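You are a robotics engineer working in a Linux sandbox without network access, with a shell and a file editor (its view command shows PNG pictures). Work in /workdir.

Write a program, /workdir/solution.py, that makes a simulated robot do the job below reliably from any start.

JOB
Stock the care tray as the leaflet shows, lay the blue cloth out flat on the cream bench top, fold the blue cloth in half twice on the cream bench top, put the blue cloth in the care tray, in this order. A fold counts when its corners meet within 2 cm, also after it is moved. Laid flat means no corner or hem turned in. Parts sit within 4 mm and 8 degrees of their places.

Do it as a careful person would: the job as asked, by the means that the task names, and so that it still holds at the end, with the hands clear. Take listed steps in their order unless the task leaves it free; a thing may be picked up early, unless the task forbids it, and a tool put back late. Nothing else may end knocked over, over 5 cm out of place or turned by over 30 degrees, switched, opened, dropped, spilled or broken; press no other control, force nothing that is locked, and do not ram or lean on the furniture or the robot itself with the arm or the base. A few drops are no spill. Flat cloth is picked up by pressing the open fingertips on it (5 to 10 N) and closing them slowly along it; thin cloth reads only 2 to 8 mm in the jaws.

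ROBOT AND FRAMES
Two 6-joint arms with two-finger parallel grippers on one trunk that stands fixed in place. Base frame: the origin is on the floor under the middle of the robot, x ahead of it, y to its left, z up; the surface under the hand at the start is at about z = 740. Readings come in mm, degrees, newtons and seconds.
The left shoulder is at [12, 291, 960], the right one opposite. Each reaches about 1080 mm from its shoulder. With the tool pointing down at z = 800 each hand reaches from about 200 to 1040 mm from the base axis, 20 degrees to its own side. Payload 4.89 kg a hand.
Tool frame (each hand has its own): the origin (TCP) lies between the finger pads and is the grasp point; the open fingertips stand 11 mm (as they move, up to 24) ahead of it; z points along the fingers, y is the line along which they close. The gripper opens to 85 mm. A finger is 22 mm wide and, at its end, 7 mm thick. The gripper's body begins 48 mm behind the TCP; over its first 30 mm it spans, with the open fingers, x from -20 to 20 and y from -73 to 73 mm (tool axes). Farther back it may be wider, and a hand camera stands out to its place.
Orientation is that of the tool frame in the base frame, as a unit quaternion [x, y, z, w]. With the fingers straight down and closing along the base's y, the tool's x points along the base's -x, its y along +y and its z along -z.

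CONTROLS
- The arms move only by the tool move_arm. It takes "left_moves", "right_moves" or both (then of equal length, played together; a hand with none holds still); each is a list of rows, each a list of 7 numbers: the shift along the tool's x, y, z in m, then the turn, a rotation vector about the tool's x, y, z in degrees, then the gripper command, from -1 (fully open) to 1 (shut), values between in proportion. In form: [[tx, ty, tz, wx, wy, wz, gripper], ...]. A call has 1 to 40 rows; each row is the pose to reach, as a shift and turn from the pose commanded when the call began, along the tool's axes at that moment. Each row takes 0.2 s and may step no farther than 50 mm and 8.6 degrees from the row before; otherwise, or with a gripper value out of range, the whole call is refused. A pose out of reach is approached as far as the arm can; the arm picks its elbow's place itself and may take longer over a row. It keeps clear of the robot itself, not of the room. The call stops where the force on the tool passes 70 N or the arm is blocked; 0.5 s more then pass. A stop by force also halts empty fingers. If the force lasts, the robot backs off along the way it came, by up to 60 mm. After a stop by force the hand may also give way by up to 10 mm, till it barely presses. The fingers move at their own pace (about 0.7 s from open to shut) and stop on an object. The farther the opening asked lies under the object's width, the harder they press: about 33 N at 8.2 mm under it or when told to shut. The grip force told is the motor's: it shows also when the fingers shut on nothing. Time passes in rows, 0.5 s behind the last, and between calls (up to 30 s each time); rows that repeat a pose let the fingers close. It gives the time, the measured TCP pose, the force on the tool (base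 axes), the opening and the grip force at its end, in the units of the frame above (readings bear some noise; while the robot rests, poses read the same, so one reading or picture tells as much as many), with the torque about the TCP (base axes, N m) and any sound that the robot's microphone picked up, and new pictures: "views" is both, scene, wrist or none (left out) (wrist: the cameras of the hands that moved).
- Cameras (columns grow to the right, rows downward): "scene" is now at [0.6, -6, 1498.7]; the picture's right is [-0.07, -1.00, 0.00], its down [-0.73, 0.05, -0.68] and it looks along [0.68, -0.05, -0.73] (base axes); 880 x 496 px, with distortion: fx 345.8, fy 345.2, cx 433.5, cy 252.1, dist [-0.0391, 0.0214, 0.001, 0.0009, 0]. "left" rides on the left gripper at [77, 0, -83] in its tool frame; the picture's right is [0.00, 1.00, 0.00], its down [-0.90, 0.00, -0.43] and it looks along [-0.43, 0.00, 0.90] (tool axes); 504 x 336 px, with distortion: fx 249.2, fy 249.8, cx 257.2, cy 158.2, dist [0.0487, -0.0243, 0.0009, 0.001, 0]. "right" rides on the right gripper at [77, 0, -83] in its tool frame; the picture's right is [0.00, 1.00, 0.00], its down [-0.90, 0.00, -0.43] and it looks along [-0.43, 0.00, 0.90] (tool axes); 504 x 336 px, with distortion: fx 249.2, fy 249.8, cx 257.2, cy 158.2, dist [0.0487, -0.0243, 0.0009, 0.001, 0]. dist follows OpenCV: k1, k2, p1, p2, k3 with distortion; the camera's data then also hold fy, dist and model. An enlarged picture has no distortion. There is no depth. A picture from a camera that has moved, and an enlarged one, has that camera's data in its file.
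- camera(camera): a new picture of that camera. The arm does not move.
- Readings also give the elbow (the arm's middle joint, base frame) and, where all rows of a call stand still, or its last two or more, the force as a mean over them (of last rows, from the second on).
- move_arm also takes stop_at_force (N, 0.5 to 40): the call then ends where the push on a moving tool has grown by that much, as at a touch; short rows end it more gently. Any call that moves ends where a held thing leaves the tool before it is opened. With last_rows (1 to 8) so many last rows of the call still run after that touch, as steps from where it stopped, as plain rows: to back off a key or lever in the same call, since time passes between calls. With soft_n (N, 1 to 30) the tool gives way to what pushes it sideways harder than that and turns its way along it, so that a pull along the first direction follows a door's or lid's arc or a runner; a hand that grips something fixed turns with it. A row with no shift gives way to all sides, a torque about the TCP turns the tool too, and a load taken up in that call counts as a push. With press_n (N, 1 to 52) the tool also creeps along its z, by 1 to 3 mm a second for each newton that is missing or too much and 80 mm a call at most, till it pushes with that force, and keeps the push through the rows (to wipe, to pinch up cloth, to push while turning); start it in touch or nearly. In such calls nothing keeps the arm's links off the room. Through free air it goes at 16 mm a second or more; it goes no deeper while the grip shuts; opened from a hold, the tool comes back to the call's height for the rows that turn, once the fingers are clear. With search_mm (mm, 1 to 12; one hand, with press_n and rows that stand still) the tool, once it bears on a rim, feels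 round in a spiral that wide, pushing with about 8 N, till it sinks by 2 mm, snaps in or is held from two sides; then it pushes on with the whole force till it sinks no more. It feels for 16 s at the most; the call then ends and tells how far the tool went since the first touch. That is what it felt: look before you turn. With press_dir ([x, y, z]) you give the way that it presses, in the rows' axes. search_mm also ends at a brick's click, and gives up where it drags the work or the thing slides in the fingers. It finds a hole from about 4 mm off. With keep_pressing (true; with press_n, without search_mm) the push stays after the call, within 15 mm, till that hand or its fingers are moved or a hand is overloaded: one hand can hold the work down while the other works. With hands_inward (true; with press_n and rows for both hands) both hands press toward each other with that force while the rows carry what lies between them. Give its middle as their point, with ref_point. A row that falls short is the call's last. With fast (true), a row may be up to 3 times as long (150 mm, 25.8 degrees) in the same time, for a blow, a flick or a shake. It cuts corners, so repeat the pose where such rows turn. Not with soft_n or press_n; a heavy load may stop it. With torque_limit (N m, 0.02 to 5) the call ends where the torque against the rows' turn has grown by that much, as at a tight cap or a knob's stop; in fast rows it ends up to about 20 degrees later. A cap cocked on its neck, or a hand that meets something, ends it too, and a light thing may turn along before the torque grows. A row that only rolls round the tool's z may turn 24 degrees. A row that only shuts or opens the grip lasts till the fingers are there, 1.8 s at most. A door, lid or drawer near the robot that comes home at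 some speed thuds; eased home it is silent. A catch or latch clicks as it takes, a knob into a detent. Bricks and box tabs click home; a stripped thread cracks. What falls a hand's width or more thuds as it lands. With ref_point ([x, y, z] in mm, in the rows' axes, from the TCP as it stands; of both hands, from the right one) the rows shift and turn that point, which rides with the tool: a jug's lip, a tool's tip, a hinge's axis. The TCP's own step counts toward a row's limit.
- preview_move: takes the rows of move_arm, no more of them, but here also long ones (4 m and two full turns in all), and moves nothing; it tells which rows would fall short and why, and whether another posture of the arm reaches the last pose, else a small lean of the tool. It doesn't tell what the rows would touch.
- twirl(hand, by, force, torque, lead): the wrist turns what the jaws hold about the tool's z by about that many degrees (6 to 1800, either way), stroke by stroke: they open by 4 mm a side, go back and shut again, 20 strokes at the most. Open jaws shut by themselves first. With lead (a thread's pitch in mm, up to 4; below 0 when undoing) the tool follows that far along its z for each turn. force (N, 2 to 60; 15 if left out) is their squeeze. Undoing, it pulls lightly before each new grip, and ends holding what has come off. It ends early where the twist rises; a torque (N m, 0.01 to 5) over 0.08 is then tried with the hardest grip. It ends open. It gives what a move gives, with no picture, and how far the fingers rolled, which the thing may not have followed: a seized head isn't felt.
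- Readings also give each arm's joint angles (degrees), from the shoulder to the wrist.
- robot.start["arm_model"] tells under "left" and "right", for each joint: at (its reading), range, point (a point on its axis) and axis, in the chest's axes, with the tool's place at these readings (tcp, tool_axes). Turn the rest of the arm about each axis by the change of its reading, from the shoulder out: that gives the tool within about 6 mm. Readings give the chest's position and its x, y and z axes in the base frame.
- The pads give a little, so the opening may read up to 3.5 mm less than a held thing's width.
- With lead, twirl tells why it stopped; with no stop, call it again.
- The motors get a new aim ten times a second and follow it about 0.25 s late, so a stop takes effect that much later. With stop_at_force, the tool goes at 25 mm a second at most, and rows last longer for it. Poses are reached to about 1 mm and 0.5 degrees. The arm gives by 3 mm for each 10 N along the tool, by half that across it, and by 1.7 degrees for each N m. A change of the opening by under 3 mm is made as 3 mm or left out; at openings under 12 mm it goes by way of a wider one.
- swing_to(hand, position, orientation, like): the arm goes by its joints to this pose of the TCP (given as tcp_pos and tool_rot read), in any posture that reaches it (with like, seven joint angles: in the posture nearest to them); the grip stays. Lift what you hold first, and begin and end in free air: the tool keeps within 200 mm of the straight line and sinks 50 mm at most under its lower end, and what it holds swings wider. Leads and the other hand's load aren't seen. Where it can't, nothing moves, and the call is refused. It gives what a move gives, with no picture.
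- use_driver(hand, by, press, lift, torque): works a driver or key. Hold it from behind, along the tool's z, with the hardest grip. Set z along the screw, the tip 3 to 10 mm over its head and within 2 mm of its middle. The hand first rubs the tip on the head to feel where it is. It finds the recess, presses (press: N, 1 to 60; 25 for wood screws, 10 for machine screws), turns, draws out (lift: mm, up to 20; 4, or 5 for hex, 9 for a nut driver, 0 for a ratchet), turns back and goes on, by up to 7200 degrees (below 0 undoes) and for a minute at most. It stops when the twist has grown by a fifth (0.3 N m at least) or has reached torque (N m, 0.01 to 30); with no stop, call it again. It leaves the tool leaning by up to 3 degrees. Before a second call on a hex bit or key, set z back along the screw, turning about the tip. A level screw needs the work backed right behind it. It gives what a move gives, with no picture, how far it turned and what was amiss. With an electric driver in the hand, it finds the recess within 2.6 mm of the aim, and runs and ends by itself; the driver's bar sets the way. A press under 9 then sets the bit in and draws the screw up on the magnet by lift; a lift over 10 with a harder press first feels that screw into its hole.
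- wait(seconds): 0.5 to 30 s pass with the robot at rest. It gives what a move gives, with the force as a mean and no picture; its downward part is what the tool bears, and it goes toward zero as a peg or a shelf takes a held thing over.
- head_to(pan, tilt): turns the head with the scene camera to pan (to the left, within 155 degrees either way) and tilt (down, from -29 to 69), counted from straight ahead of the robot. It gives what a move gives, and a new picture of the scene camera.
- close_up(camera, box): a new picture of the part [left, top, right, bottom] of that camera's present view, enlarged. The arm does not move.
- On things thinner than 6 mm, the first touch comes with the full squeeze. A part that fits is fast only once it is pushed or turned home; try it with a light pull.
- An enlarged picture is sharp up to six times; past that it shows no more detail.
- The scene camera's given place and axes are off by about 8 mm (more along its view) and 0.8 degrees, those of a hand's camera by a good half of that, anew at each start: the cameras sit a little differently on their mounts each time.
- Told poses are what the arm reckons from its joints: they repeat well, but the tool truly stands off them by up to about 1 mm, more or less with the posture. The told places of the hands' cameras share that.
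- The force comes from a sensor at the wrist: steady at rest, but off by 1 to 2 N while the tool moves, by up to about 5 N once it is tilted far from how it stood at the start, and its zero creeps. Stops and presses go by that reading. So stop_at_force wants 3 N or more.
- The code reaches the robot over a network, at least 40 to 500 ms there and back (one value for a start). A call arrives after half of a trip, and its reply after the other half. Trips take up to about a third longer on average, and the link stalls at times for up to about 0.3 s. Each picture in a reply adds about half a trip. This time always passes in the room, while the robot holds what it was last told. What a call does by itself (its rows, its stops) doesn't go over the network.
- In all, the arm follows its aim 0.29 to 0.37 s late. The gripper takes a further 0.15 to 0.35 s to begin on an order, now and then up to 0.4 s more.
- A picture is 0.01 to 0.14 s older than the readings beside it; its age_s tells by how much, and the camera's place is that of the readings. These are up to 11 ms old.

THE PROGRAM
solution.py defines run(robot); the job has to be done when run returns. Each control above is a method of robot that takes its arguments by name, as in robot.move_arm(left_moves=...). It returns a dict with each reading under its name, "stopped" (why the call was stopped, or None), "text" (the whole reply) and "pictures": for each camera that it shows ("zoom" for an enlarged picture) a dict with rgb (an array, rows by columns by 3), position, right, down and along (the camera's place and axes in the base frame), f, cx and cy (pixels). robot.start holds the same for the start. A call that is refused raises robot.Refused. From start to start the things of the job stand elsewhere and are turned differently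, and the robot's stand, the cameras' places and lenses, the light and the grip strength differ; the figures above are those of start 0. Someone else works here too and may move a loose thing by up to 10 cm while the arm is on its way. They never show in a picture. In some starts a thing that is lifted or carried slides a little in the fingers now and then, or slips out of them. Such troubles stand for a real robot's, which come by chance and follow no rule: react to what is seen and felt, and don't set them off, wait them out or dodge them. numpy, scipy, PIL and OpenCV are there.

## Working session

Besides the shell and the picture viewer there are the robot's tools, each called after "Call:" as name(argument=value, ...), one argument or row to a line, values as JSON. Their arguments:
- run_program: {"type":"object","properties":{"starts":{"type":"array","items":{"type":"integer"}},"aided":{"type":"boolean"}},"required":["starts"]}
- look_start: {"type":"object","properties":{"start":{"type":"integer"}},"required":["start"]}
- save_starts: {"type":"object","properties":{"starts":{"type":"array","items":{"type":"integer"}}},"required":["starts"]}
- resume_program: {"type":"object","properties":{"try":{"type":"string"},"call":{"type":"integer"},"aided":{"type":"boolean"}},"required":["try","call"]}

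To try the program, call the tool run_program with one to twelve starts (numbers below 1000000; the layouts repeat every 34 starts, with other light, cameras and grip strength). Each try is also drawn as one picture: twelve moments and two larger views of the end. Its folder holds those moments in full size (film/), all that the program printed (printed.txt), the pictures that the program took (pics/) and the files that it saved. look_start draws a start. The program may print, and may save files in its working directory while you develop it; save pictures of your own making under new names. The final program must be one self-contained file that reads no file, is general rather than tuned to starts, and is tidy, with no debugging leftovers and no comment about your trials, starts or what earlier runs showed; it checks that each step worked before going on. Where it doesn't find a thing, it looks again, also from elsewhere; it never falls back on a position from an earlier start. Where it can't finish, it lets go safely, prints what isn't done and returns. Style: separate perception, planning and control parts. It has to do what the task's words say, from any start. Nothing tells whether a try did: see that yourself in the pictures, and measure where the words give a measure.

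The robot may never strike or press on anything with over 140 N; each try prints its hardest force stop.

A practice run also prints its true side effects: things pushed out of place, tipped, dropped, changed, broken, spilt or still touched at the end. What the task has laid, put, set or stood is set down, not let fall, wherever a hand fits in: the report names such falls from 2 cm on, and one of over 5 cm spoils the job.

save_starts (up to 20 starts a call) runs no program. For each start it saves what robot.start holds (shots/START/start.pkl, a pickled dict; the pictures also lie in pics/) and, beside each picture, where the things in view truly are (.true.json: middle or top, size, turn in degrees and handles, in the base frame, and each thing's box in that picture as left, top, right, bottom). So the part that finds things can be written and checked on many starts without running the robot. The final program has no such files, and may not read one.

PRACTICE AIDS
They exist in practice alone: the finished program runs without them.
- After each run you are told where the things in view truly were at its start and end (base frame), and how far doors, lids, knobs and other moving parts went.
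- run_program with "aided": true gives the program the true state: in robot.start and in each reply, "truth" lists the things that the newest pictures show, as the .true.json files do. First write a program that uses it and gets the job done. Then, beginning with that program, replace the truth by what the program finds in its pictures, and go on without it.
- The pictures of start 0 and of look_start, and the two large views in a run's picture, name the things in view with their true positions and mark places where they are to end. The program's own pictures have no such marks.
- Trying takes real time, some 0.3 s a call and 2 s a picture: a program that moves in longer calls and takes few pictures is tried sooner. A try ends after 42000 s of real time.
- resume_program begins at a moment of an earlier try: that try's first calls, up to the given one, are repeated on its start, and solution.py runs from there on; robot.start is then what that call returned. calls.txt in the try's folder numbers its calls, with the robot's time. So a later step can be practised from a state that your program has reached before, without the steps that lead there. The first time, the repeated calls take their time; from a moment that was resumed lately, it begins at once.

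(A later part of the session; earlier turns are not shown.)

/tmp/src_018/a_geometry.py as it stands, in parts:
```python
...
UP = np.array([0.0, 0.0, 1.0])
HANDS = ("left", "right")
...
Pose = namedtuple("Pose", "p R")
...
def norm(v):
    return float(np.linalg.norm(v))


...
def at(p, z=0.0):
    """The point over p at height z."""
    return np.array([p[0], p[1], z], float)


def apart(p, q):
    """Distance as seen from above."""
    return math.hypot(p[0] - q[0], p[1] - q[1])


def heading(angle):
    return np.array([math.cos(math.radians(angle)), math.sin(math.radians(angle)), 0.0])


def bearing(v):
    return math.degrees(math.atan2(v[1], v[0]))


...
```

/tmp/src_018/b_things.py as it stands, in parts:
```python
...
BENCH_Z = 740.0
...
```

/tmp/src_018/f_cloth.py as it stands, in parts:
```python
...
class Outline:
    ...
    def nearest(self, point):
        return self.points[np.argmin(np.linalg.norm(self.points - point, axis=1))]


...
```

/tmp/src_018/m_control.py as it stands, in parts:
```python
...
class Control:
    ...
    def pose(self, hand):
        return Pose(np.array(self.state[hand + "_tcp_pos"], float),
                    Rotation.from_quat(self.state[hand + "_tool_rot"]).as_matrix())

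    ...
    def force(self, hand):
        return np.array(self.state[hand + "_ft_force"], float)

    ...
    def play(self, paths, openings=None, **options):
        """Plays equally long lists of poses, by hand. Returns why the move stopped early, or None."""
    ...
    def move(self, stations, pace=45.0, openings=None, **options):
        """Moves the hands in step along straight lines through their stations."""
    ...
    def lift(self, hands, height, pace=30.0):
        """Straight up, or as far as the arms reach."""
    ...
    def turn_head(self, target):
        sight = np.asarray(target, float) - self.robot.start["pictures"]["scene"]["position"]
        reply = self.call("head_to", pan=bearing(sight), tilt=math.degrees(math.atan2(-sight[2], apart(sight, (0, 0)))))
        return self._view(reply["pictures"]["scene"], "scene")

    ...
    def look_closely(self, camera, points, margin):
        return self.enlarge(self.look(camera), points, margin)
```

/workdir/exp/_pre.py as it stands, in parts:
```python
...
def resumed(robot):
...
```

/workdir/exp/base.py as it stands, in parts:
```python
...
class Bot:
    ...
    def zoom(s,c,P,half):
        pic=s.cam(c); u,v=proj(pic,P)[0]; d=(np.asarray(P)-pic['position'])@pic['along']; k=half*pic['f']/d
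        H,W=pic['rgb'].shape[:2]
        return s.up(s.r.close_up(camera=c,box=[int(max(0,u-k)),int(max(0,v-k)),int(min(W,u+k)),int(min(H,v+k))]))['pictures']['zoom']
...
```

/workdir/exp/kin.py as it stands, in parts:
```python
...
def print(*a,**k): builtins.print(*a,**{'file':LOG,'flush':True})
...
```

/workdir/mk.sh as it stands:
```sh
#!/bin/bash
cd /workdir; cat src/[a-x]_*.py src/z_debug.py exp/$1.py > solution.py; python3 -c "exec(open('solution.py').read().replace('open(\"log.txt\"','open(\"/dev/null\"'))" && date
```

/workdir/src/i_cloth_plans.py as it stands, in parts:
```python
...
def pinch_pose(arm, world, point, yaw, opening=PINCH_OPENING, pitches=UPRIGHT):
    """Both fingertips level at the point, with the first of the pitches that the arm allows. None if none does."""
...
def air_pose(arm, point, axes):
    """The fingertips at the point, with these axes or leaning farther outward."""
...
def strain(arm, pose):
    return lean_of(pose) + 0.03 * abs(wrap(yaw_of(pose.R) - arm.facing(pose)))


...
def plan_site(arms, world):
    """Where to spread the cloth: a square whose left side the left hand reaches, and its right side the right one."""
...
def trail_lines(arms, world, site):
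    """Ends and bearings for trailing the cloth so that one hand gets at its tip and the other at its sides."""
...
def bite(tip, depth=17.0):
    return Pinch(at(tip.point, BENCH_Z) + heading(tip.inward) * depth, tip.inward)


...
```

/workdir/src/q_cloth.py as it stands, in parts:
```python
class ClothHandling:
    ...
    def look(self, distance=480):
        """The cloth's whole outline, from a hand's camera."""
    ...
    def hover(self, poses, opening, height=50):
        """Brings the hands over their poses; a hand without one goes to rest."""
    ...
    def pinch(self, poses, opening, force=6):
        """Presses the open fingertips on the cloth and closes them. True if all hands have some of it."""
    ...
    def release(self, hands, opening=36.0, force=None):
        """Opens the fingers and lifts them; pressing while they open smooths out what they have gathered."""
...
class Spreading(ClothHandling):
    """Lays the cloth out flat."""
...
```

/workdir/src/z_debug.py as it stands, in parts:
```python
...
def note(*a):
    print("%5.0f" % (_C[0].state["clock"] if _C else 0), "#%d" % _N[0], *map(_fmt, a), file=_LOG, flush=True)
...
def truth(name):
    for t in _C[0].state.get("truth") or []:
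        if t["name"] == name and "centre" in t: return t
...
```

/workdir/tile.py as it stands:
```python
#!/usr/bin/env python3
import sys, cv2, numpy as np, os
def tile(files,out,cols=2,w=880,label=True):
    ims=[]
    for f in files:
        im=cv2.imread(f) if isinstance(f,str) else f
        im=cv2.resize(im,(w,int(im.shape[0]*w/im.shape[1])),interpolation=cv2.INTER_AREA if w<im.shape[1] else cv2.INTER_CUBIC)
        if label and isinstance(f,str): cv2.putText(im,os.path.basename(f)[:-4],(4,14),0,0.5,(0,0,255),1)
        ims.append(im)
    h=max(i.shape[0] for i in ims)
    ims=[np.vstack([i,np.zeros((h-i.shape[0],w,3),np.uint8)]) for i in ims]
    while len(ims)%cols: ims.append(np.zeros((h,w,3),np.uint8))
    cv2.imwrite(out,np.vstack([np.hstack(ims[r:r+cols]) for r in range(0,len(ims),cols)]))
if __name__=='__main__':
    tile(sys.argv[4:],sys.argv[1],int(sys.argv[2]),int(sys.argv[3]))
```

```bash
cd /workdir && cut -c1-170 runs/020_start2/log.txt; ls runs/020_start2/pics | grep zoom.png; python3 tile.py v/a.png 3 480 runs/020_start2/pics/*zoom.png runs/020_start2/cl_02.png
```

```text
  203 #7 TRUE 0.92 [[537.,305.,741.],[719.,518.,741.],[930.,318.,745.],[718.,156.,741.]]
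  203 #7 SPREAD (([721.9,515.7] 94.6 1) ([531.1,312.] 61.4 1)) 279.1 True
  218 #12 pinched ((2.00 31.6) (2.00 31.5)) ((left 2.00 31.4 0.00) (right 2.00 32.3 0.00))
  223 #14    tension 0 249.9 2.40 2.00 2.00
  227 #18 shake None 2.00 2.00
  227 #20 [[819.,28.,1026.],[979.,242.,1037.],[1009.,217.,774.],[837.,43.,826.]]
  230 #22 shake None 2.00 2.00
  230 #24 [[775.,69.,1068.],[964.,258.,1082.],[999.,228.,820.],[796.,66.,864.]]
  248 #34 TRUE 0.89 [[529.,310.,742.],[716.,512.,742.],[927.,321.,745.],[709.,158.,741.]]
136_zoom.png
143_zoom.png
154_zoom.png
158_zoom.png
162_zoom.png
170_zoom.png
173_zoom.png
```

View /workdir/v/a.png

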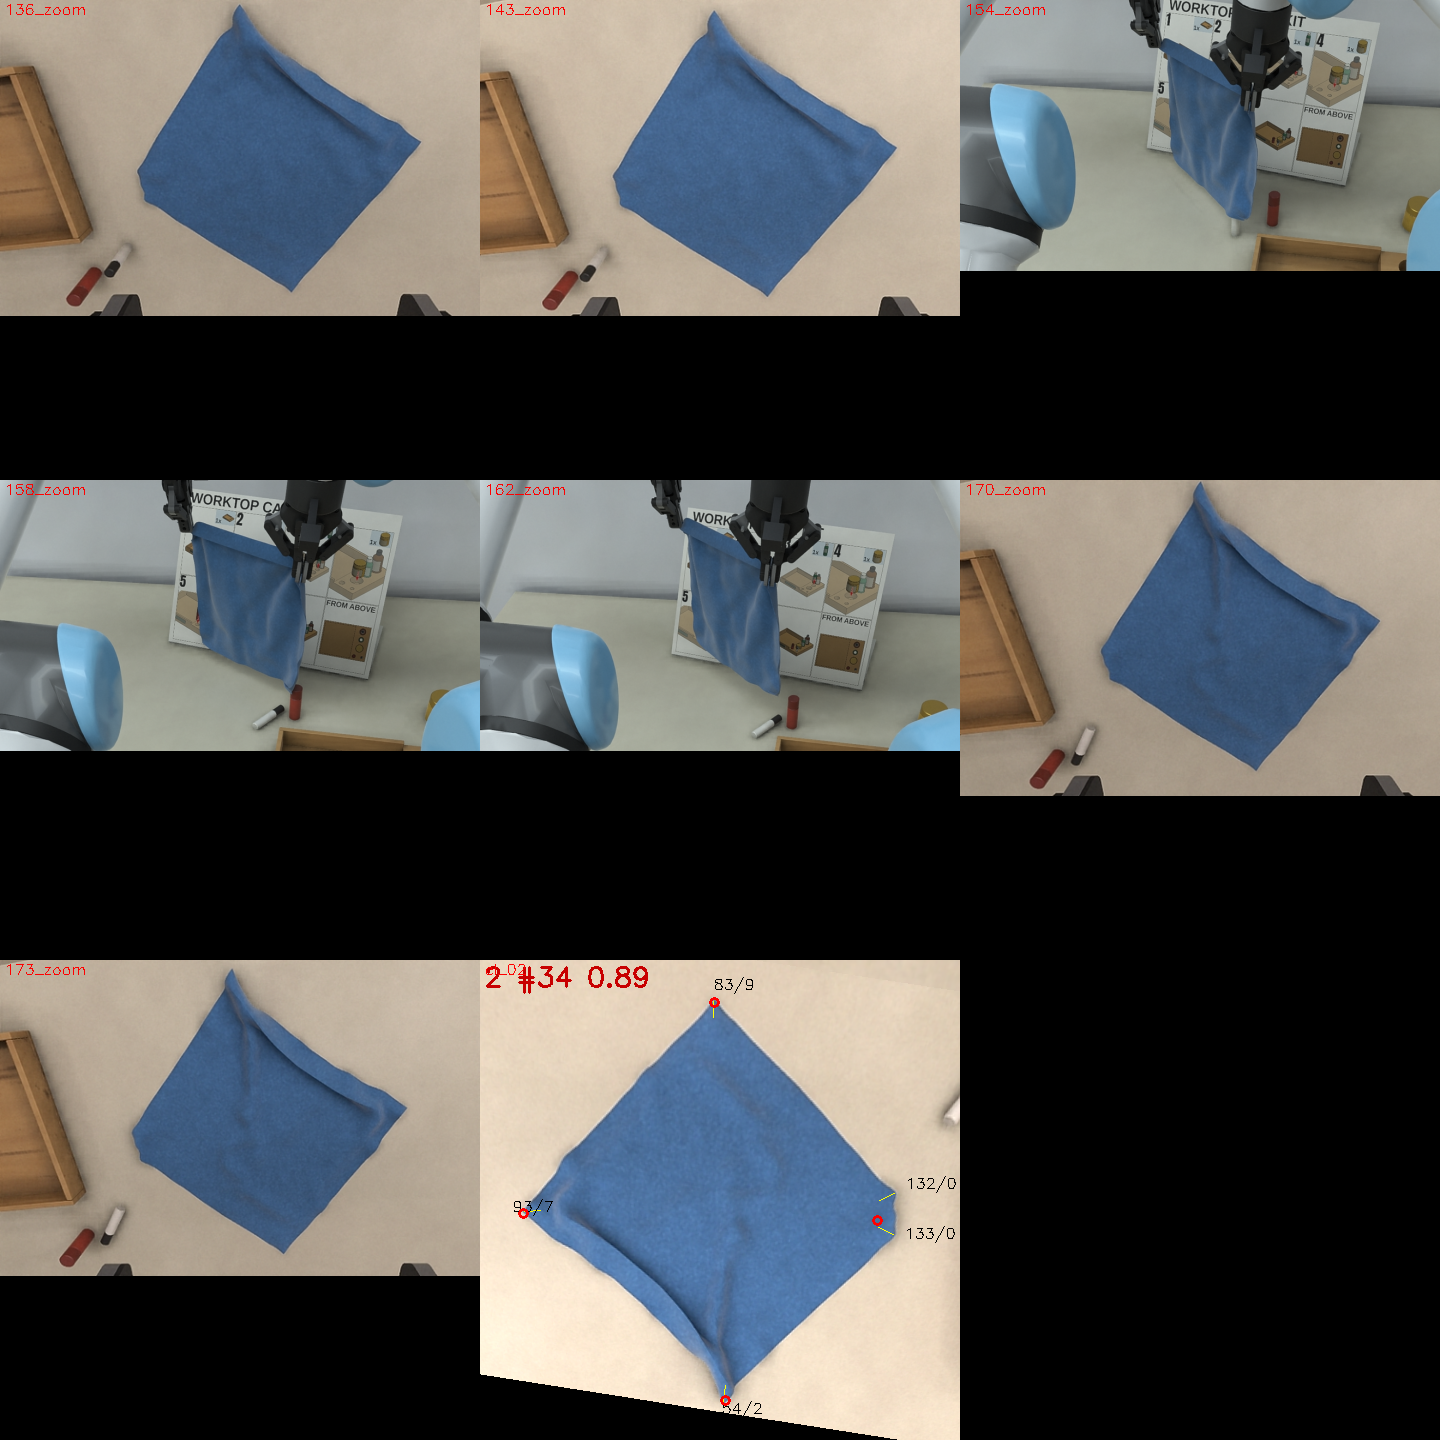

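```bash
cd /workdir && cat > exp/d2.py <<'E'
def run(robot):
    try:
        control, survey = resumed(robot); sp = Spreading(control, survey); w = control.world
        for k in range(3):
            o = sp.look(); C = np.array(truth("blue cloth")["own_corners"])
            i = int(np.argmax([norm(at(o.nearest(c) - c)) for c in C])); c = C[i]
            if apart(o.nearest(c), c) < 6: break
            inward = bearing(C[i - 2] - c); d = heading(inward)
            near = o.points[np.linalg.norm(o.points - c, axis=1) < 60]; fold = at(c, BENCH_Z) + d * ((near - c) @ d).min()
            note("ear", i, c, fold, inward)
            under = c[2] < 743
            op = 0.0 if under else 14.0
            start = fold + d * (8 if under else 27)
            opts = [(strain(sp.arms[h], p), h, p) for h in HANDS for t in (90, -90) for p in [pinch_pose(sp.arms[h], w, start, inward + t, op)] if p]
            _, h, p = min(opts, key=lambda x: x[0])
            sp.hover({h: p}, op); control.look_closely(h, start, 60)
            control.move({h: [Pose(p.p + UP * 3, p.R)]}, 18)
            now = control.pose(h)
            if under:
                control.play({h: [now] * 3 + [Pose(now.p + d * s, now.R) for s in range(5, 46, 5)]}, press_n=5)
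            else:
                ops = [14, 14, 14] + list(range(22, 71, 8))
                control.play({h: [Pose(now.p - d * (x - 14) / 2, now.R) for x in ops]}, {h: ops}, press_n=6)
            note(control.force(h)); control.look_closely(h, start, 60)
            control.lift([h], 50); control.look_closely(h, start, 60)
        else: sp.look()
    except Exception:
        note(traceback.format_exc())
E
./res.sh d2 019_start2 019_start5
```

```text
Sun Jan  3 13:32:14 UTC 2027
```

Call:
resume_program(
  try="019_start2",
  call=109,
  aided=true,
)

```text
start 2: the program ran to its end; ended at 239 s after 49 calls; force stops 0; side effects: none; picture: runs/021_start2/film.png
truly, at the start (base frame, mm): care tray middle [654.0, -105.0, 760.0], turned -93.0 degrees; worktop oil bottle middle [717.0, -393.0, 793.0], turned -23.0 degrees; wood soap bottle middle [629.0, -412.0, 789.0], turned -64.0 degrees; beeswax jar middle [867.0, -240.0, 766.0], turned -28.0 degrees; touch-up stick middle [845.0, 21.0, 775.0], turned -83.0 degrees; touch-up pen middle [809.0, 86.0, 776.0], turned -92.0 degrees; blue cloth middle [702.0, 305.0, 757.0], its own corners [[629.0, 402.0, 741.0], [664.0, 311.0, 743.0], [813.0, 267.0, 741.0], [689.0, 310.0, 780.0]], 19% lying open; cream bench top top [880.0, 100.0, 740.0], turned -90.0 degrees; care tray top [657.0, -59.0, 746.0], turned -93.0 degrees
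truly, at the end (base frame, mm): care tray middle [654.0, -105.0, 760.0], turned -93.0 degrees; worktop oil bottle middle [717.0, -393.0, 793.0], turned -23.0 degrees; wood soap bottle middle [629.0, -412.0, 789.0], turned -64.0 degrees; beeswax jar middle [867.0, -240.0, 766.0], turned -28.0 degrees; touch-up stick middle [845.0, 21.0, 775.0], turned -83.0 degrees; touch-up pen middle [809.0, 86.0, 776.0], turned -92.0 degrees; blue cloth middle [722.0, 328.0, 745.0], its own corners [[537.0, 304.0, 741.0], [719.0, 518.0, 741.0], [929.0, 314.0, 745.0], [718.0, 261.0, 743.0]], 78% lying open; cream bench top top [880.0, 100.0, 740.0], turned -90.0 degrees; care tray top [657.0, -59.0, 746.0], turned -93.0 degrees
```

Call:
resume_program(
  try="019_start5",
  call=172,
  aided=true,
)

```text
start 5: the program ran to its end; ended at 388 s after 52 calls; force stops 0; side effects: none; picture: runs/022_start5/film.png
truly, at the start (base frame, mm): care tray middle [641.0, -109.0, 760.0], turned 94.0 degrees; worktop oil bottle middle [837.0, -325.0, 793.0], turned 130.0 degrees; wood soap bottle middle [842.0, -204.0, 789.0], turned 120.0 degrees; beeswax jar middle [608.0, -474.0, 766.0], turned 176.0 degrees; touch-up stick middle [729.0, -373.0, 775.0], turned 6.0 degrees; touch-up pen middle [857.0, 44.0, 776.0], turned -121.0 degrees; blue cloth middle [648.0, 224.0, 760.0], its own corners [[657.0, 347.0, 743.0], [669.0, 245.0, 741.0], [715.0, 99.0, 741.0], [623.0, 270.0, 785.0]], 20% lying open; cream bench top top [880.0, 50.0, 740.0], turned -90.0 degrees; care tray top [644.0, -155.0, 746.0], turned 94.0 degrees; care kit leaflet middle [1036.0, -197.0, 873.0], turned -104.0 degrees
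truly, at the end (base frame, mm): care tray middle [641.0, -109.0, 760.0], turned 94.0 degrees; worktop oil bottle middle [837.0, -325.0, 793.0], turned 130.0 degrees; wood soap bottle middle [842.0, -204.0, 789.0], turned 120.0 degrees; beeswax jar middle [608.0, -474.0, 766.0], turned 176.0 degrees; touch-up stick middle [729.0, -373.0, 775.0], turned 6.0 degrees; touch-up pen middle [857.0, 44.0, 776.0], turned -121.0 degrees; blue cloth middle [700.0, 331.0, 742.0], its own corners [[676.0, 130.0, 741.0], [894.0, 297.0, 741.0], [740.0, 533.0, 741.0], [540.0, 359.0, 747.0]], 95% lying open; cream bench top top [880.0, 50.0, 740.0], turned -90.0 degrees; care tray top [644.0, -155.0, 746.0], turned 94.0 degrees
```

```bash
cd /workdir && cut -c1-170 runs/021_start2/log.txt runs/022_start5/log.txt; python3 - <<'E'
import glob,sys
from tile import tile
a=sorted(glob.glob('runs/021_start2/pics/*zoom.png')); b=sorted(glob.glob('runs/022_start5/pics/*zoom.png'))
print(len(a),len(b)); tile(a[1:13]+b[1:13],'v/a.png',4,380)
E
```

```text
  202 #7 TRUE 0.92 [[537.,305.,741.],[719.,518.,741.],[930.,318.,745.],[718.,156.,741.]]
  202 #7 ear 3 [718.,156.,741.] [717.9,134.2,740.] 89.8
  209 #12 [-0.7,-1.2,6.3]
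  214 #20 TRUE 0.89 [[537.,305.,741.],[719.,518.,741.],[930.,318.,745.],[718.,189.,741.]]
  214 #20 ear 3 [718.,189.,741.] [717.9,164.7,740.] 89.8
  221 #25 [-0.2,-1.,3.7]
  225 #33 TRUE 0.83 [[537.,305.,741.],[719.,518.,741.],[930.,318.,745.],[719.,228.,742.]]
  225 #33 ear 3 [719.,228.,742.] [719.,197.,740.] 90.0
  233 #38 [-0.9,-0.9,4.6]
  238 #49 TRUE 0.78 [[537.,304.,741.],[719.,518.,741.],[929.,314.,745.],[718.,261.,743.]]
  345 #7 TRUE 0.72 [[776.,121.,741.],[920.,317.,741.],[867.,485.,741.],[668.,341.,749.]]
  345 #7 ear 3 [668.,341.,749.] [635.3,344.1,740.] -5.44
  353 #12 [0.7,-0.2,0.4]
  358 #20 TRUE 0.82 [[750.,120.,741.],[920.,317.,741.],[832.,511.,741.],[635.,345.,743.]]
  358 #20 ear 3 [635.,345.,743.] [603.7,348.1,740.] -5.61
  366 #25 [0.5,-0.2,1.5]
  373 #36 TRUE 0.93 [[704.,124.,741.],[918.,299.,741.],[774.,525.,741.],[583.,352.,744.]]
  373 #36 ear 3 [583.,352.,744.] [557.5,356.,740.] -8.99
  381 #41 [0.3,0.1,-0.1]
  387 #52 TRUE 0.95 [[676.,130.,741.],[894.,297.,741.],[740.,533.,741.],[540.,359.,747.]]
15 16
```

View /workdir/v/a.png

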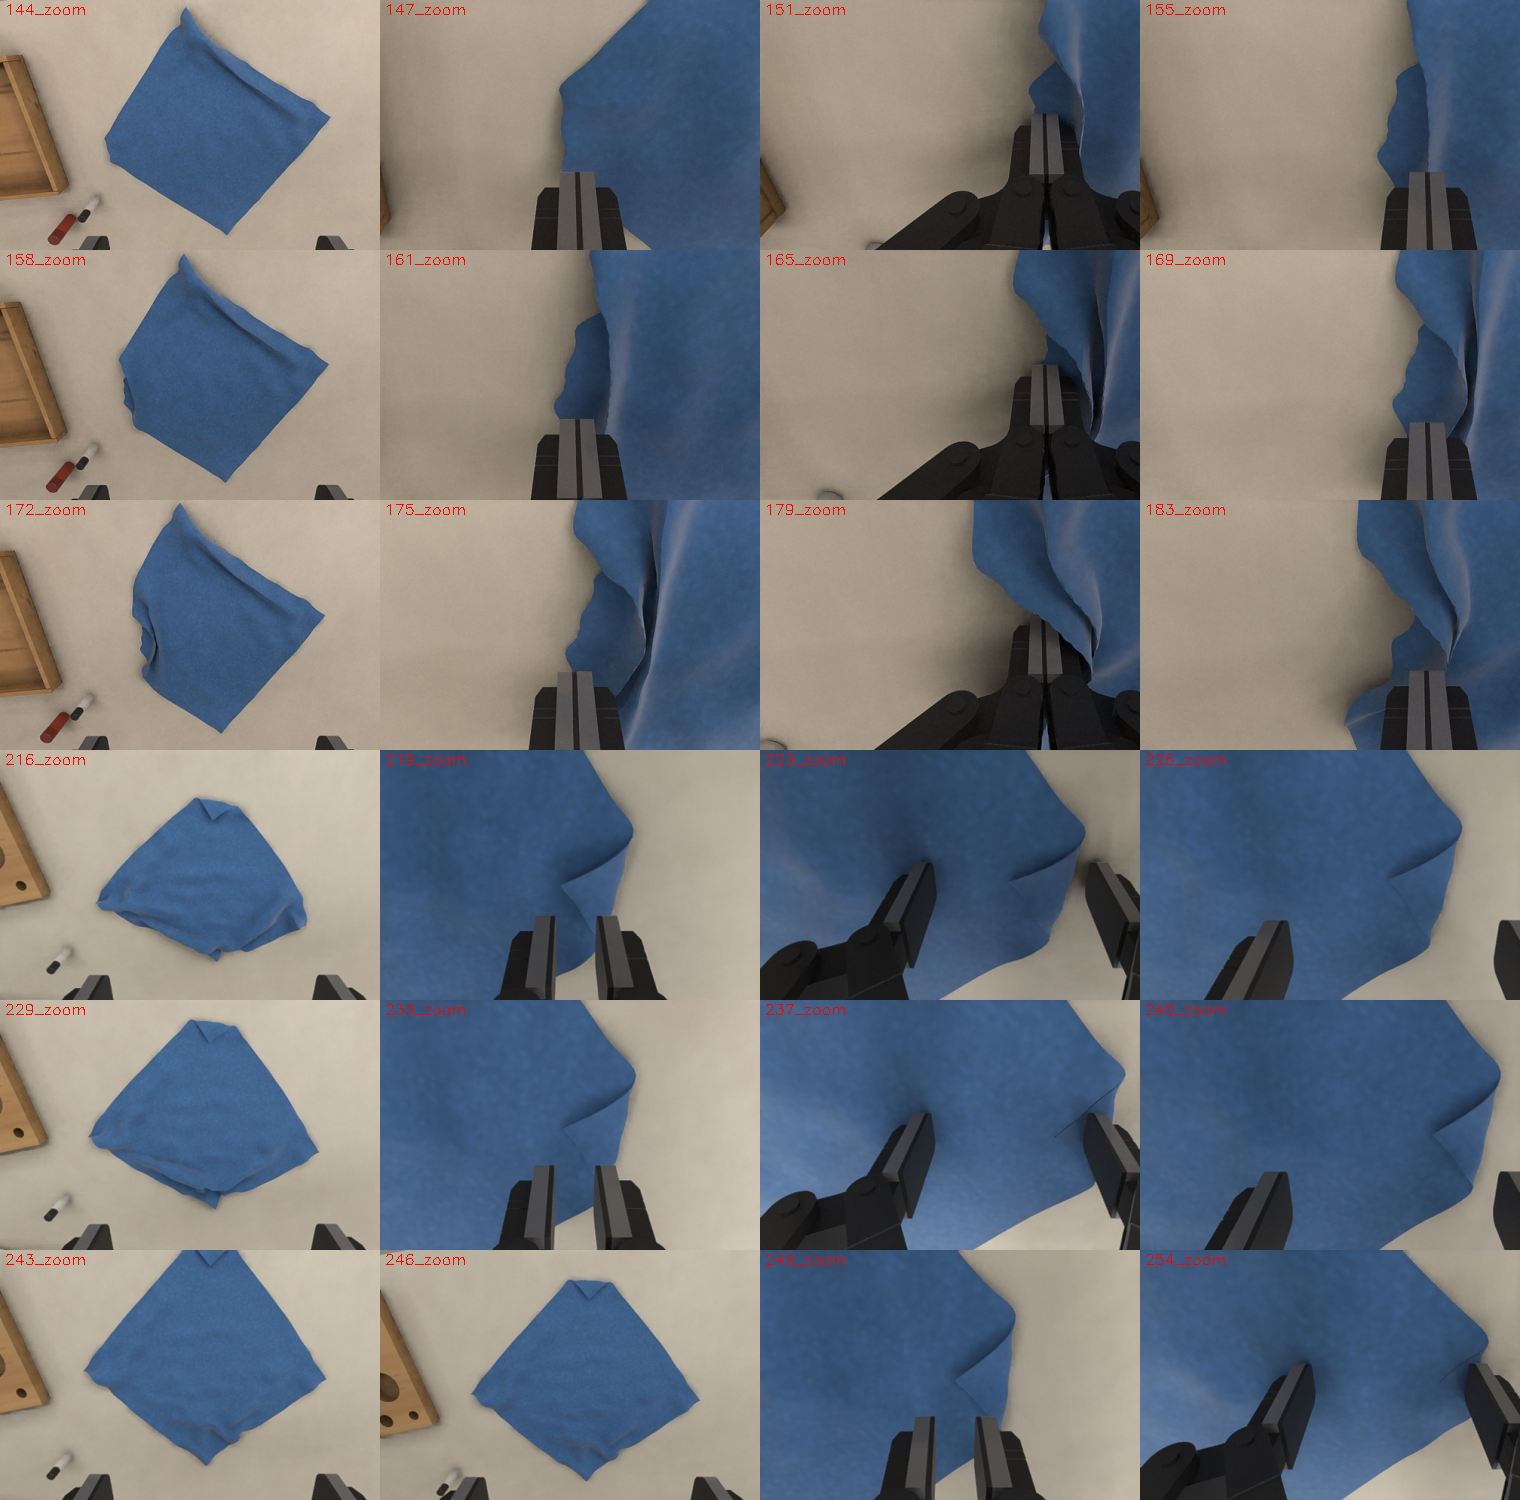

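```bash
cd /workdir && cat > exp/d3.py <<'E'
def run(robot):
    try:
        control, survey = resumed(robot); sp = Spreading(control, survey); w = control.world
        for k in range(2):
            o = sp.look(); C = np.array(truth("blue cloth")["own_corners"])
            i = int(np.argmax([norm(at(o.nearest(c) - c)) for c in C])); c = C[i]
            if apart(o.nearest(c), c) < 6: break
            inward = bearing(C[i - 2] - c); d = heading(inward)
            near = o.points[np.linalg.norm(o.points - c, axis=1) < 60]; fold = at(c, BENCH_Z) + d * ((near - c) @ d).min()
            note("ear", i, c, fold, inward)
            start = fold + d * 45; hold = fold + d * 200
            h, a = "right", "left"
            p = min([p for t in (0, 180, 90, -90) for p in [pinch_pose(sp.arms[h], w, start, inward + t, 0)] if p], key=lambda p: strain(sp.arms[h], p))
            q = pinch_pose(sp.arms[a], w, hold, inward + 150, 20.0)
            note(sp.hover({h: p, a: q}, 0.0))
            control.move({h: [Pose(p.p + UP * 3, p.R)], a: [Pose(q.p + UP * 3, q.R)]}, 18)
            control.play({a: [control.pose(a)] * 3}, press_n=15, keep_pressing=True)
            now = control.pose(h)
            control.play({h: [now] * 3 + [Pose(now.p - d * s, now.R) for s in range(5, 46, 5)]}, press_n=3)
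            note(control.force(h), control.force(a)); control.look_closely(h, fold, 60); now = control.pose(h)
            control.play({h: [Pose(now.p - d * s, now.R) for s in range(5, 56, 5)]}, press_n=3)
            note(control.force(h), control.force(a)); control.look_closely(h, fold, 60)
            control.lift(HANDS, 50); control.look_closely(h, fold, 60)
        else: sp.look()
    except Exception:
        note(traceback.format_exc())
E
./res.sh d3 019_start2 019_start5
```

```text
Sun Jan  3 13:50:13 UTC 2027
```

Call:
resume_program(
  try="019_start5",
  call=172,
  aided=true,
)

```text
start 5: the program ran to its end; ended at 382 s after 27 calls; force stops 0; side effects: none; picture: runs/023_start5/film.png
truly, at the start (base frame, mm): care tray middle [641.0, -109.0, 760.0], turned 94.0 degrees; worktop oil bottle middle [837.0, -325.0, 793.0], turned 130.0 degrees; wood soap bottle middle [842.0, -204.0, 789.0], turned 120.0 degrees; beeswax jar middle [608.0, -474.0, 766.0], turned 176.0 degrees; touch-up stick middle [729.0, -373.0, 775.0], turned 6.0 degrees; touch-up pen middle [857.0, 44.0, 776.0], turned -121.0 degrees; blue cloth middle [648.0, 224.0, 760.0], its own corners [[657.0, 347.0, 743.0], [669.0, 245.0, 741.0], [715.0, 99.0, 741.0], [623.0, 270.0, 785.0]], 20% lying open; cream bench top top [880.0, 50.0, 740.0], turned -90.0 degrees; care tray top [644.0, -155.0, 746.0], turned 94.0 degrees; care kit leaflet middle [1036.0, -197.0, 873.0], turned -104.0 degrees
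truly, at the end (base frame, mm): care tray middle [641.0, -109.0, 760.0], turned 94.0 degrees; worktop oil bottle middle [837.0, -325.0, 793.0], turned 130.0 degrees; wood soap bottle middle [842.0, -204.0, 789.0], turned 120.0 degrees; beeswax jar middle [608.0, -474.0, 766.0], turned 176.0 degrees; touch-up stick middle [729.0, -373.0, 775.0], turned 6.0 degrees; touch-up pen middle [857.0, 44.0, 776.0], turned -121.0 degrees; blue cloth middle [808.0, 318.0, 747.0], its own corners [[752.0, 127.0, 741.0], [920.0, 317.0, 741.0], [867.0, 502.0, 741.0], [706.0, 371.0, 753.0]], 62% lying open; cream bench top top [880.0, 50.0, 740.0], turned -90.0 degrees; care tray top [644.0, -155.0, 746.0], turned 94.0 degrees
```

```bash
cd /workdir && cut -c1-170 runs/023_start5/log.txt; python3 - <<'E'
import glob,sys
from tile import tile
b=sorted(glob.glob('runs/023_start5/pics/*zoom.png'))
print(len(b)); tile(b[1:13],'v/a.png',3,500)
E
```

```text
  345 #7 TRUE 0.72 [[776.,121.,741.],[920.,317.,741.],[867.,485.,741.],[668.,341.,749.]]
  345 #7 ear 3 [668.,341.,749.] [635.3,344.1,740.] -5.44
  359 #11    SHORT {'right': '[11.9,-10.,2.3]'} clock: 358.8
left_tcp_pos: [745.2, 336.1, 840.5]
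left_tool_rot: [0.952, -0.306, 0.0, 0.002]
left_ft_force: [0.1, 0.0, 0.0]
left_torque: [-0.01, 0.01, -0.01]
left_opening: 0.0
left_grip_force: 26.5
left_joint angles: [-4.3, 36.4, 0.0, 87.7, 124.0, 89.7, 140.1]
left_elbow: [311.9, 432.0, 1301.9]
right_tcp_pos: [634.5, 255.8, 845.7]
right_tool_rot: [-0.663, 0.719, 0.163, 0.129]
right_ft_force: [-0.1,
  361 #12 True
  367 #15 [2.9,-0.5,3.2] [-2.7,0.1,15.3]
  370 #18 [1.5,-1.,0.8] [-2.2,0.1,15.2]
  382 #27 TRUE 0.62 [[752.,127.,741.],[920.,317.,741.],[867.,502.,741.],[706.,371.,753.]]
  382 #27 ear 3 [706.,371.,753.] [686.8,375.9,740.] -14.2
  382 #27 Traceback (most recent call last):
  File "solution.py", line 2235, in run
    p = min([p for t in (0, 180, 90, -90) for p in [pinch_pose(sp.arms[h], w, start, inward + t, 0)] if p], key=lambda p: strain(sp.arms[h], p))
ValueError: min() iterable argument is empty

6
```

View /workdir/v/a.png

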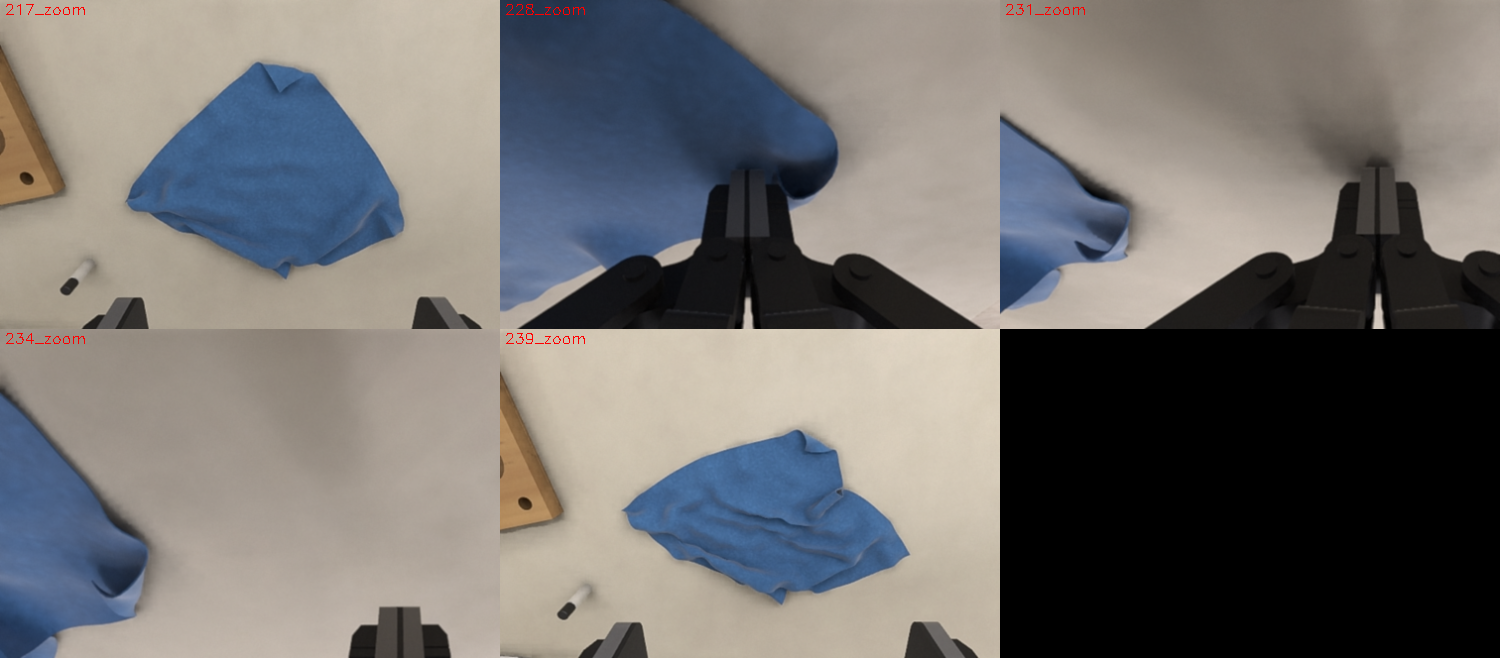

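```bash
cd /workdir && cat > exp/d4.py <<'E'
def run(robot):
    try:
        control, survey = resumed(robot); sp = Spreading(control, survey); w = control.world
        sp.site = plan_site(sp.arms, w); sp.lines = trail_lines(sp.arms, w, sp.site); sp.marks, sp.missed = [], []
        o = sp.look(); C = np.array(truth("blue cloth")["own_corners"]); c = at(C[3], BENCH_Z)
        inward = bearing(C[1] - c); d = heading(inward)
        def hangtest(tag):
            o = sp.look(); C = np.array(truth("blue cloth")["own_corners"])
            tip = min(o.tips, key=lambda t: apart(t.point, C[1])); h = "left"
            p = min([p for t in (0, 180, 30, -30) for p in [pinch_pose(sp.arms[h], w, bite(tip).point, tip.inward + t)] if p], key=lambda p: strain(sp.arms[h], p))
            sp.pinch({h: p}, 44.0); m = at(C.mean(0), BENCH_Z + 430)
            control.move({h: [air_pose(sp.arms[h], m, p.R)]}); control.turn_head(m - UP * 300); control.look_closely("scene", m - UP * 370, 70)
            C = np.array(truth("blue cloth")["own_corners"]); note(tag, "diag", norm(C[1] - C[3]))
        h = "left"
        p = min([p for t in (0, 180, 90, -90) for p in [pinch_pose(sp.arms[h], w, c - d * 4, inward + t, 0)] if p], key=lambda p: strain(sp.arms[h], p))
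        sp.hover({h: p}, 0.0); control.look_closely(h, c, 35)
        control.move({h: [Pose(p.p + UP * 3, p.R)]}, 18)
        now = control.pose(h)
        control.play({h: [now] * 6}, press_n=30); note(control.force(h), control.pose(h).p - p.p)
        control.lift([h], 50); control.look_closely(h, c, 35)
        hangtest("press")
    except Exception:
        note(traceback.format_exc())
E
./res.sh d4 019_start2 019_start5
```

```text
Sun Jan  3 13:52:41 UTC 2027
```

Call:
resume_program(
  try="019_start5",
  call=172,
  aided=true,
)

```text
start 5: the program ran to its end; ended at 372 s after 26 calls; force stops 0; side effects: care cloth is still touched; picture: runs/024_start5/film.png
truly, at the start (base frame, mm): care tray middle [641.0, -109.0, 760.0], turned 94.0 degrees; worktop oil bottle middle [837.0, -325.0, 793.0], turned 130.0 degrees; wood soap bottle middle [842.0, -204.0, 789.0], turned 120.0 degrees; beeswax jar middle [608.0, -474.0, 766.0], turned 176.0 degrees; touch-up stick middle [729.0, -373.0, 775.0], turned 6.0 degrees; touch-up pen middle [857.0, 44.0, 776.0], turned -121.0 degrees; blue cloth middle [648.0, 224.0, 760.0], its own corners [[657.0, 347.0, 743.0], [669.0, 245.0, 741.0], [715.0, 99.0, 741.0], [623.0, 270.0, 785.0]], 20% lying open; cream bench top top [880.0, 50.0, 740.0], turned -90.0 degrees; care tray top [644.0, -155.0, 746.0], turned 94.0 degrees; care kit leaflet middle [1036.0, -197.0, 873.0], turned -104.0 degrees
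truly, at the end (base frame, mm): care tray middle [641.0, -109.0, 760.0], turned 94.0 degrees; worktop oil bottle middle [837.0, -325.0, 793.0], turned 130.0 degrees; wood soap bottle middle [842.0, -204.0, 789.0], turned 120.0 degrees; beeswax jar middle [608.0, -474.0, 766.0], turned 176.0 degrees; touch-up stick middle [729.0, -373.0, 775.0], turned 6.0 degrees; touch-up pen middle [857.0, 44.0, 776.0], turned -121.0 degrees; blue cloth middle [775.0, 313.0, 1056.0], its own corners [[800.0, 259.0, 961.0], [820.0, 317.0, 1167.0], [805.0, 302.0, 997.0], [722.0, 345.0, 921.0]], 15% lying open; cream bench top top [880.0, 50.0, 740.0], turned -90.0 degrees; care tray top [644.0, -155.0, 746.0], turned 94.0 degrees
```

Call:
resume_program(
  try="019_start2",
  call=109,
  aided=true,
)

```text
start 2: the program ran to its end; ended at 229 s after 29 calls; force stops 0; side effects: care cloth is still touched; picture: runs/025_start2/film.png
truly, at the start (base frame, mm): care tray middle [654.0, -105.0, 760.0], turned -93.0 degrees; worktop oil bottle middle [717.0, -393.0, 793.0], turned -23.0 degrees; wood soap bottle middle [629.0, -412.0, 789.0], turned -64.0 degrees; beeswax jar middle [867.0, -240.0, 766.0], turned -28.0 degrees; touch-up stick middle [845.0, 21.0, 775.0], turned -83.0 degrees; touch-up pen middle [809.0, 86.0, 776.0], turned -92.0 degrees; blue cloth middle [702.0, 305.0, 757.0], its own corners [[629.0, 402.0, 741.0], [664.0, 311.0, 743.0], [813.0, 267.0, 741.0], [689.0, 310.0, 780.0]], 19% lying open; cream bench top top [880.0, 100.0, 740.0], turned -90.0 degrees; care tray top [657.0, -59.0, 746.0], turned -93.0 degrees
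truly, at the end (base frame, mm): care tray middle [654.0, -105.0, 760.0], turned -93.0 degrees; worktop oil bottle middle [717.0, -393.0, 793.0], turned -23.0 degrees; wood soap bottle middle [629.0, -412.0, 789.0], turned -64.0 degrees; beeswax jar middle [867.0, -240.0, 766.0], turned -28.0 degrees; touch-up stick middle [845.0, 21.0, 775.0], turned -83.0 degrees; touch-up pen middle [809.0, 86.0, 776.0], turned -92.0 degrees; blue cloth middle [726.0, 306.0, 996.0], its own corners [[710.0, 323.0, 928.0], [727.0, 336.0, 1184.0], [702.0, 312.0, 925.0], [733.0, 288.0, 841.0]], 16% lying open; cream bench top top [880.0, 100.0, 740.0], turned -90.0 degrees; care tray top [657.0, -59.0, 746.0], turned -93.0 degrees
```

```bash
cd /workdir && cut -c1-170 runs/024_start5/log.txt runs/025_start2/log.txt; python3 - <<'E'
import glob,sys
from tile import tile
b=sorted(glob.glob('runs/024_start5/pics/*zoom.png')); a=sorted(glob.glob('runs/025_start2/pics/*zoom.png'))
print(len(b),len(a)); tile(b[2:4]+b[-1:]+a[2:4]+a[-1:],'v/a.png',3,500)
E
```

```text
  345 #7 TRUE 0.72 [[776.,121.,741.],[920.,317.,741.],[867.,485.,741.],[668.,341.,749.]]
  352 #12 [-5.7,0.,29.4] [0.6,-0.2,1.]
  355 #18 TRUE 0.72 [[776.,121.,741.],[920.,317.,741.],[867.,485.,741.],[668.,341.,746.]]
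  367 #22 pinched ((3.20 5.80)) ((left 2.70 3.10 0.00))
  371 #26 press diag 266.0
  202 #7 TRUE 0.92 [[537.,305.,741.],[719.,518.,741.],[930.,318.,745.],[718.,156.,741.]]
  209 #12 [-6.5,0.4,30.] [0.6,0.3,1.7]
  214 #21 TRUE 0.92 [[537.,305.,741.],[719.,518.,741.],[930.,318.,745.],[718.,156.,741.]]
  224 #25 pinched ((2.00 31.7)) ((left 2.00 31.8 0.00))
  229 #29 press diag 347.7
6 7
```

View /workdir/v/a.png

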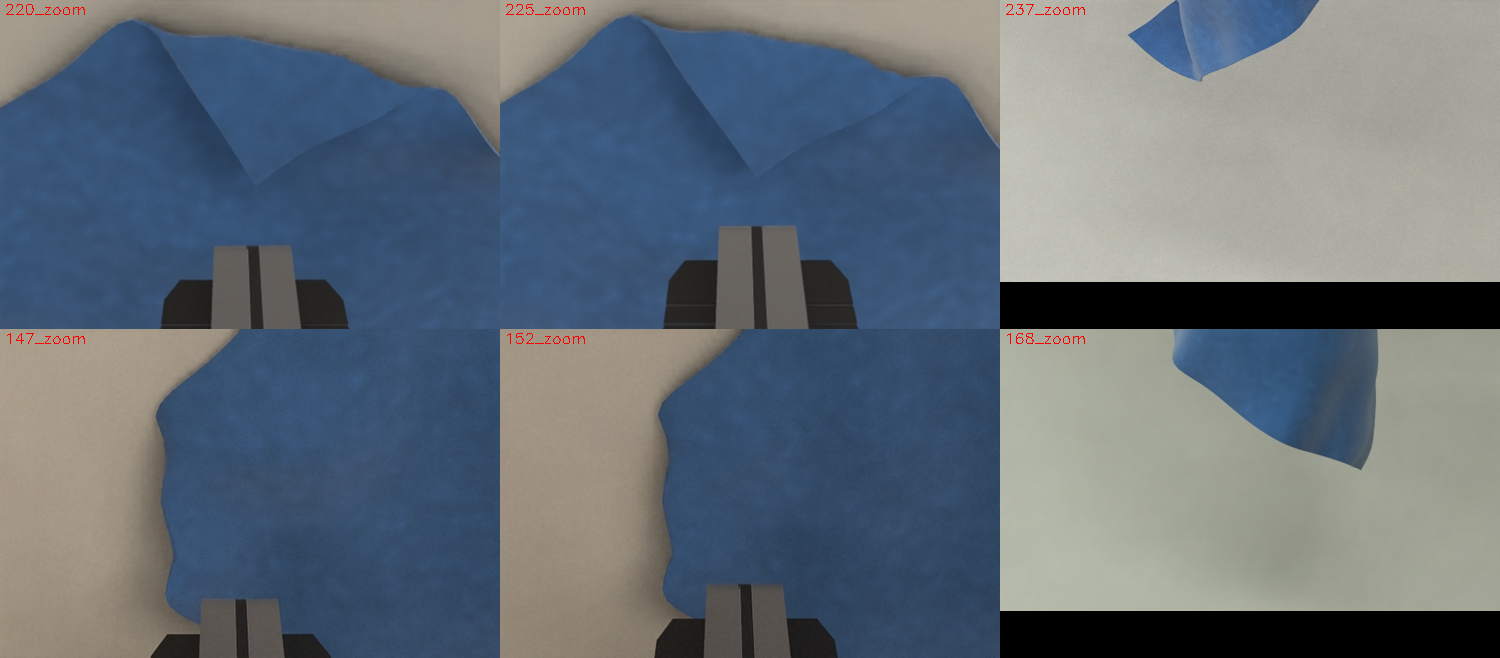

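```bash
cd /workdir && cat > exp/d5.py <<'E'
VAR = [(0, 20, 0, 56), (14, 16, 0, 44), (-14, 16, 0, 44), (0, 14, 90, 50), (14, 16, 45, 44), (-14, 16, -45, 44)]
def run(robot):
    try:
        control, survey = resumed(robot); sp = Spreading(control, survey); w = control.world
        for side, deep, twist, op in VAR:
            o = sp.look(); C = np.array(truth("blue cloth")["own_corners"]); c = at(C[3], BENCH_Z)
            note("edges", norm(C[3] - C[0]), norm(C[3] - C[2]), norm(C[3] - C[1]))
            if min(norm(C[3] - C[0]), norm(C[3] - C[2])) > 274 and apart(o.nearest(c), c) < 5: break
            inward = bearing(C[1] - c); d = heading(inward)
            near = o.points[np.linalg.norm(o.points - c, axis=1) < 60]; s = (near - c) @ d
            fold = at(near[s < s.min() + 7].mean(0), BENCH_Z)
            pt = fold + d * deep + heading(inward + 90) * side
            _, h, p = min([(strain(sp.arms[h], p), h, p) for h in HANDS for t in (0, 180) for p in [pinch_pose(sp.arms[h], w, pt, inward + twist + t, op)] if p], key=lambda x: x[0])
            note("try", side, deep, twist, op, sp.pinch({h: p}, op))
            now = control.pose(h)
            control.move({h: [Pose(now.p + UP * 40 + d * 15, now.R), Pose(now.p - d * 6, now.R)]}, 15)
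            sp.release([h], op, 5); control.look_closely(h, fold, 50)
        else: sp.look()
    except Exception:
        note(traceback.format_exc())
E
./res.sh d5 019_start2 019_start5
```

```text
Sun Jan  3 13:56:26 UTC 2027
```

Call:
resume_program(
  try="019_start5",
  call=172,
  aided=true,
)

```text
start 5: the program ran to its end; ended at 454 s after 79 calls; force stops 0; side effects: none; picture: runs/026_start5/film.png
truly, at the start (base frame, mm): care tray middle [641.0, -109.0, 760.0], turned 94.0 degrees; worktop oil bottle middle [837.0, -325.0, 793.0], turned 130.0 degrees; wood soap bottle middle [842.0, -204.0, 789.0], turned 120.0 degrees; beeswax jar middle [608.0, -474.0, 766.0], turned 176.0 degrees; touch-up stick middle [729.0, -373.0, 775.0], turned 6.0 degrees; touch-up pen middle [857.0, 44.0, 776.0], turned -121.0 degrees; blue cloth middle [648.0, 224.0, 760.0], its own corners [[657.0, 347.0, 743.0], [669.0, 245.0, 741.0], [715.0, 99.0, 741.0], [623.0, 270.0, 785.0]], 20% lying open; cream bench top top [880.0, 50.0, 740.0], turned -90.0 degrees; care tray top [644.0, -155.0, 746.0], turned 94.0 degrees; care kit leaflet middle [1036.0, -197.0, 873.0], turned -104.0 degrees
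truly, at the end (base frame, mm): care tray middle [641.0, -109.0, 760.0], turned 94.0 degrees; worktop oil bottle middle [837.0, -325.0, 793.0], turned 130.0 degrees; wood soap bottle middle [842.0, -204.0, 789.0], turned 120.0 degrees; beeswax jar middle [608.0, -474.0, 766.0], turned 176.0 degrees; touch-up stick middle [729.0, -373.0, 775.0], turned 6.0 degrees; touch-up pen middle [857.0, 44.0, 776.0], turned -121.0 degrees; blue cloth middle [721.0, 321.0, 744.0], its own corners [[670.0, 131.0, 741.0], [905.0, 280.0, 741.0], [768.0, 517.0, 741.0], [591.0, 336.0, 770.0]], 84% lying open; cream bench top top [880.0, 50.0, 740.0], turned -90.0 degrees; care tray top [644.0, -155.0, 746.0], turned 94.0 degrees
```

Call:
resume_program(
  try="019_start2",
  call=109,
  aided=true,
)

```text
start 2: the program ran to its end; ended at 356 s after 93 calls; force stops 0; side effects: none; picture: runs/027_start2/film.png
truly, at the start (base frame, mm): care tray middle [654.0, -105.0, 760.0], turned -93.0 degrees; worktop oil bottle middle [717.0, -393.0, 793.0], turned -23.0 degrees; wood soap bottle middle [629.0, -412.0, 789.0], turned -64.0 degrees; beeswax jar middle [867.0, -240.0, 766.0], turned -28.0 degrees; touch-up stick middle [845.0, 21.0, 775.0], turned -83.0 degrees; touch-up pen middle [809.0, 86.0, 776.0], turned -92.0 degrees; blue cloth middle [702.0, 305.0, 757.0], its own corners [[629.0, 402.0, 741.0], [664.0, 311.0, 743.0], [813.0, 267.0, 741.0], [689.0, 310.0, 780.0]], 19% lying open; cream bench top top [880.0, 100.0, 740.0], turned -90.0 degrees; care tray top [657.0, -59.0, 746.0], turned -93.0 degrees
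truly, at the end (base frame, mm): care tray middle [654.0, -105.0, 760.0], turned -93.0 degrees; worktop oil bottle middle [717.0, -393.0, 793.0], turned -23.0 degrees; wood soap bottle middle [629.0, -412.0, 789.0], turned -64.0 degrees; beeswax jar middle [867.0, -240.0, 766.0], turned -28.0 degrees; touch-up stick middle [845.0, 21.0, 775.0], turned -83.0 degrees; touch-up pen middle [809.0, 86.0, 776.0], turned -92.0 degrees; blue cloth middle [722.0, 241.0, 742.0], its own corners [[518.0, 245.0, 741.0], [726.0, 446.0, 741.0], [929.0, 233.0, 744.0], [728.0, 73.0, 741.0]], 96% lying open; cream bench top top [880.0, 100.0, 740.0], turned -90.0 degrees; care tray top [657.0, -59.0, 746.0], turned -93.0 degrees
```

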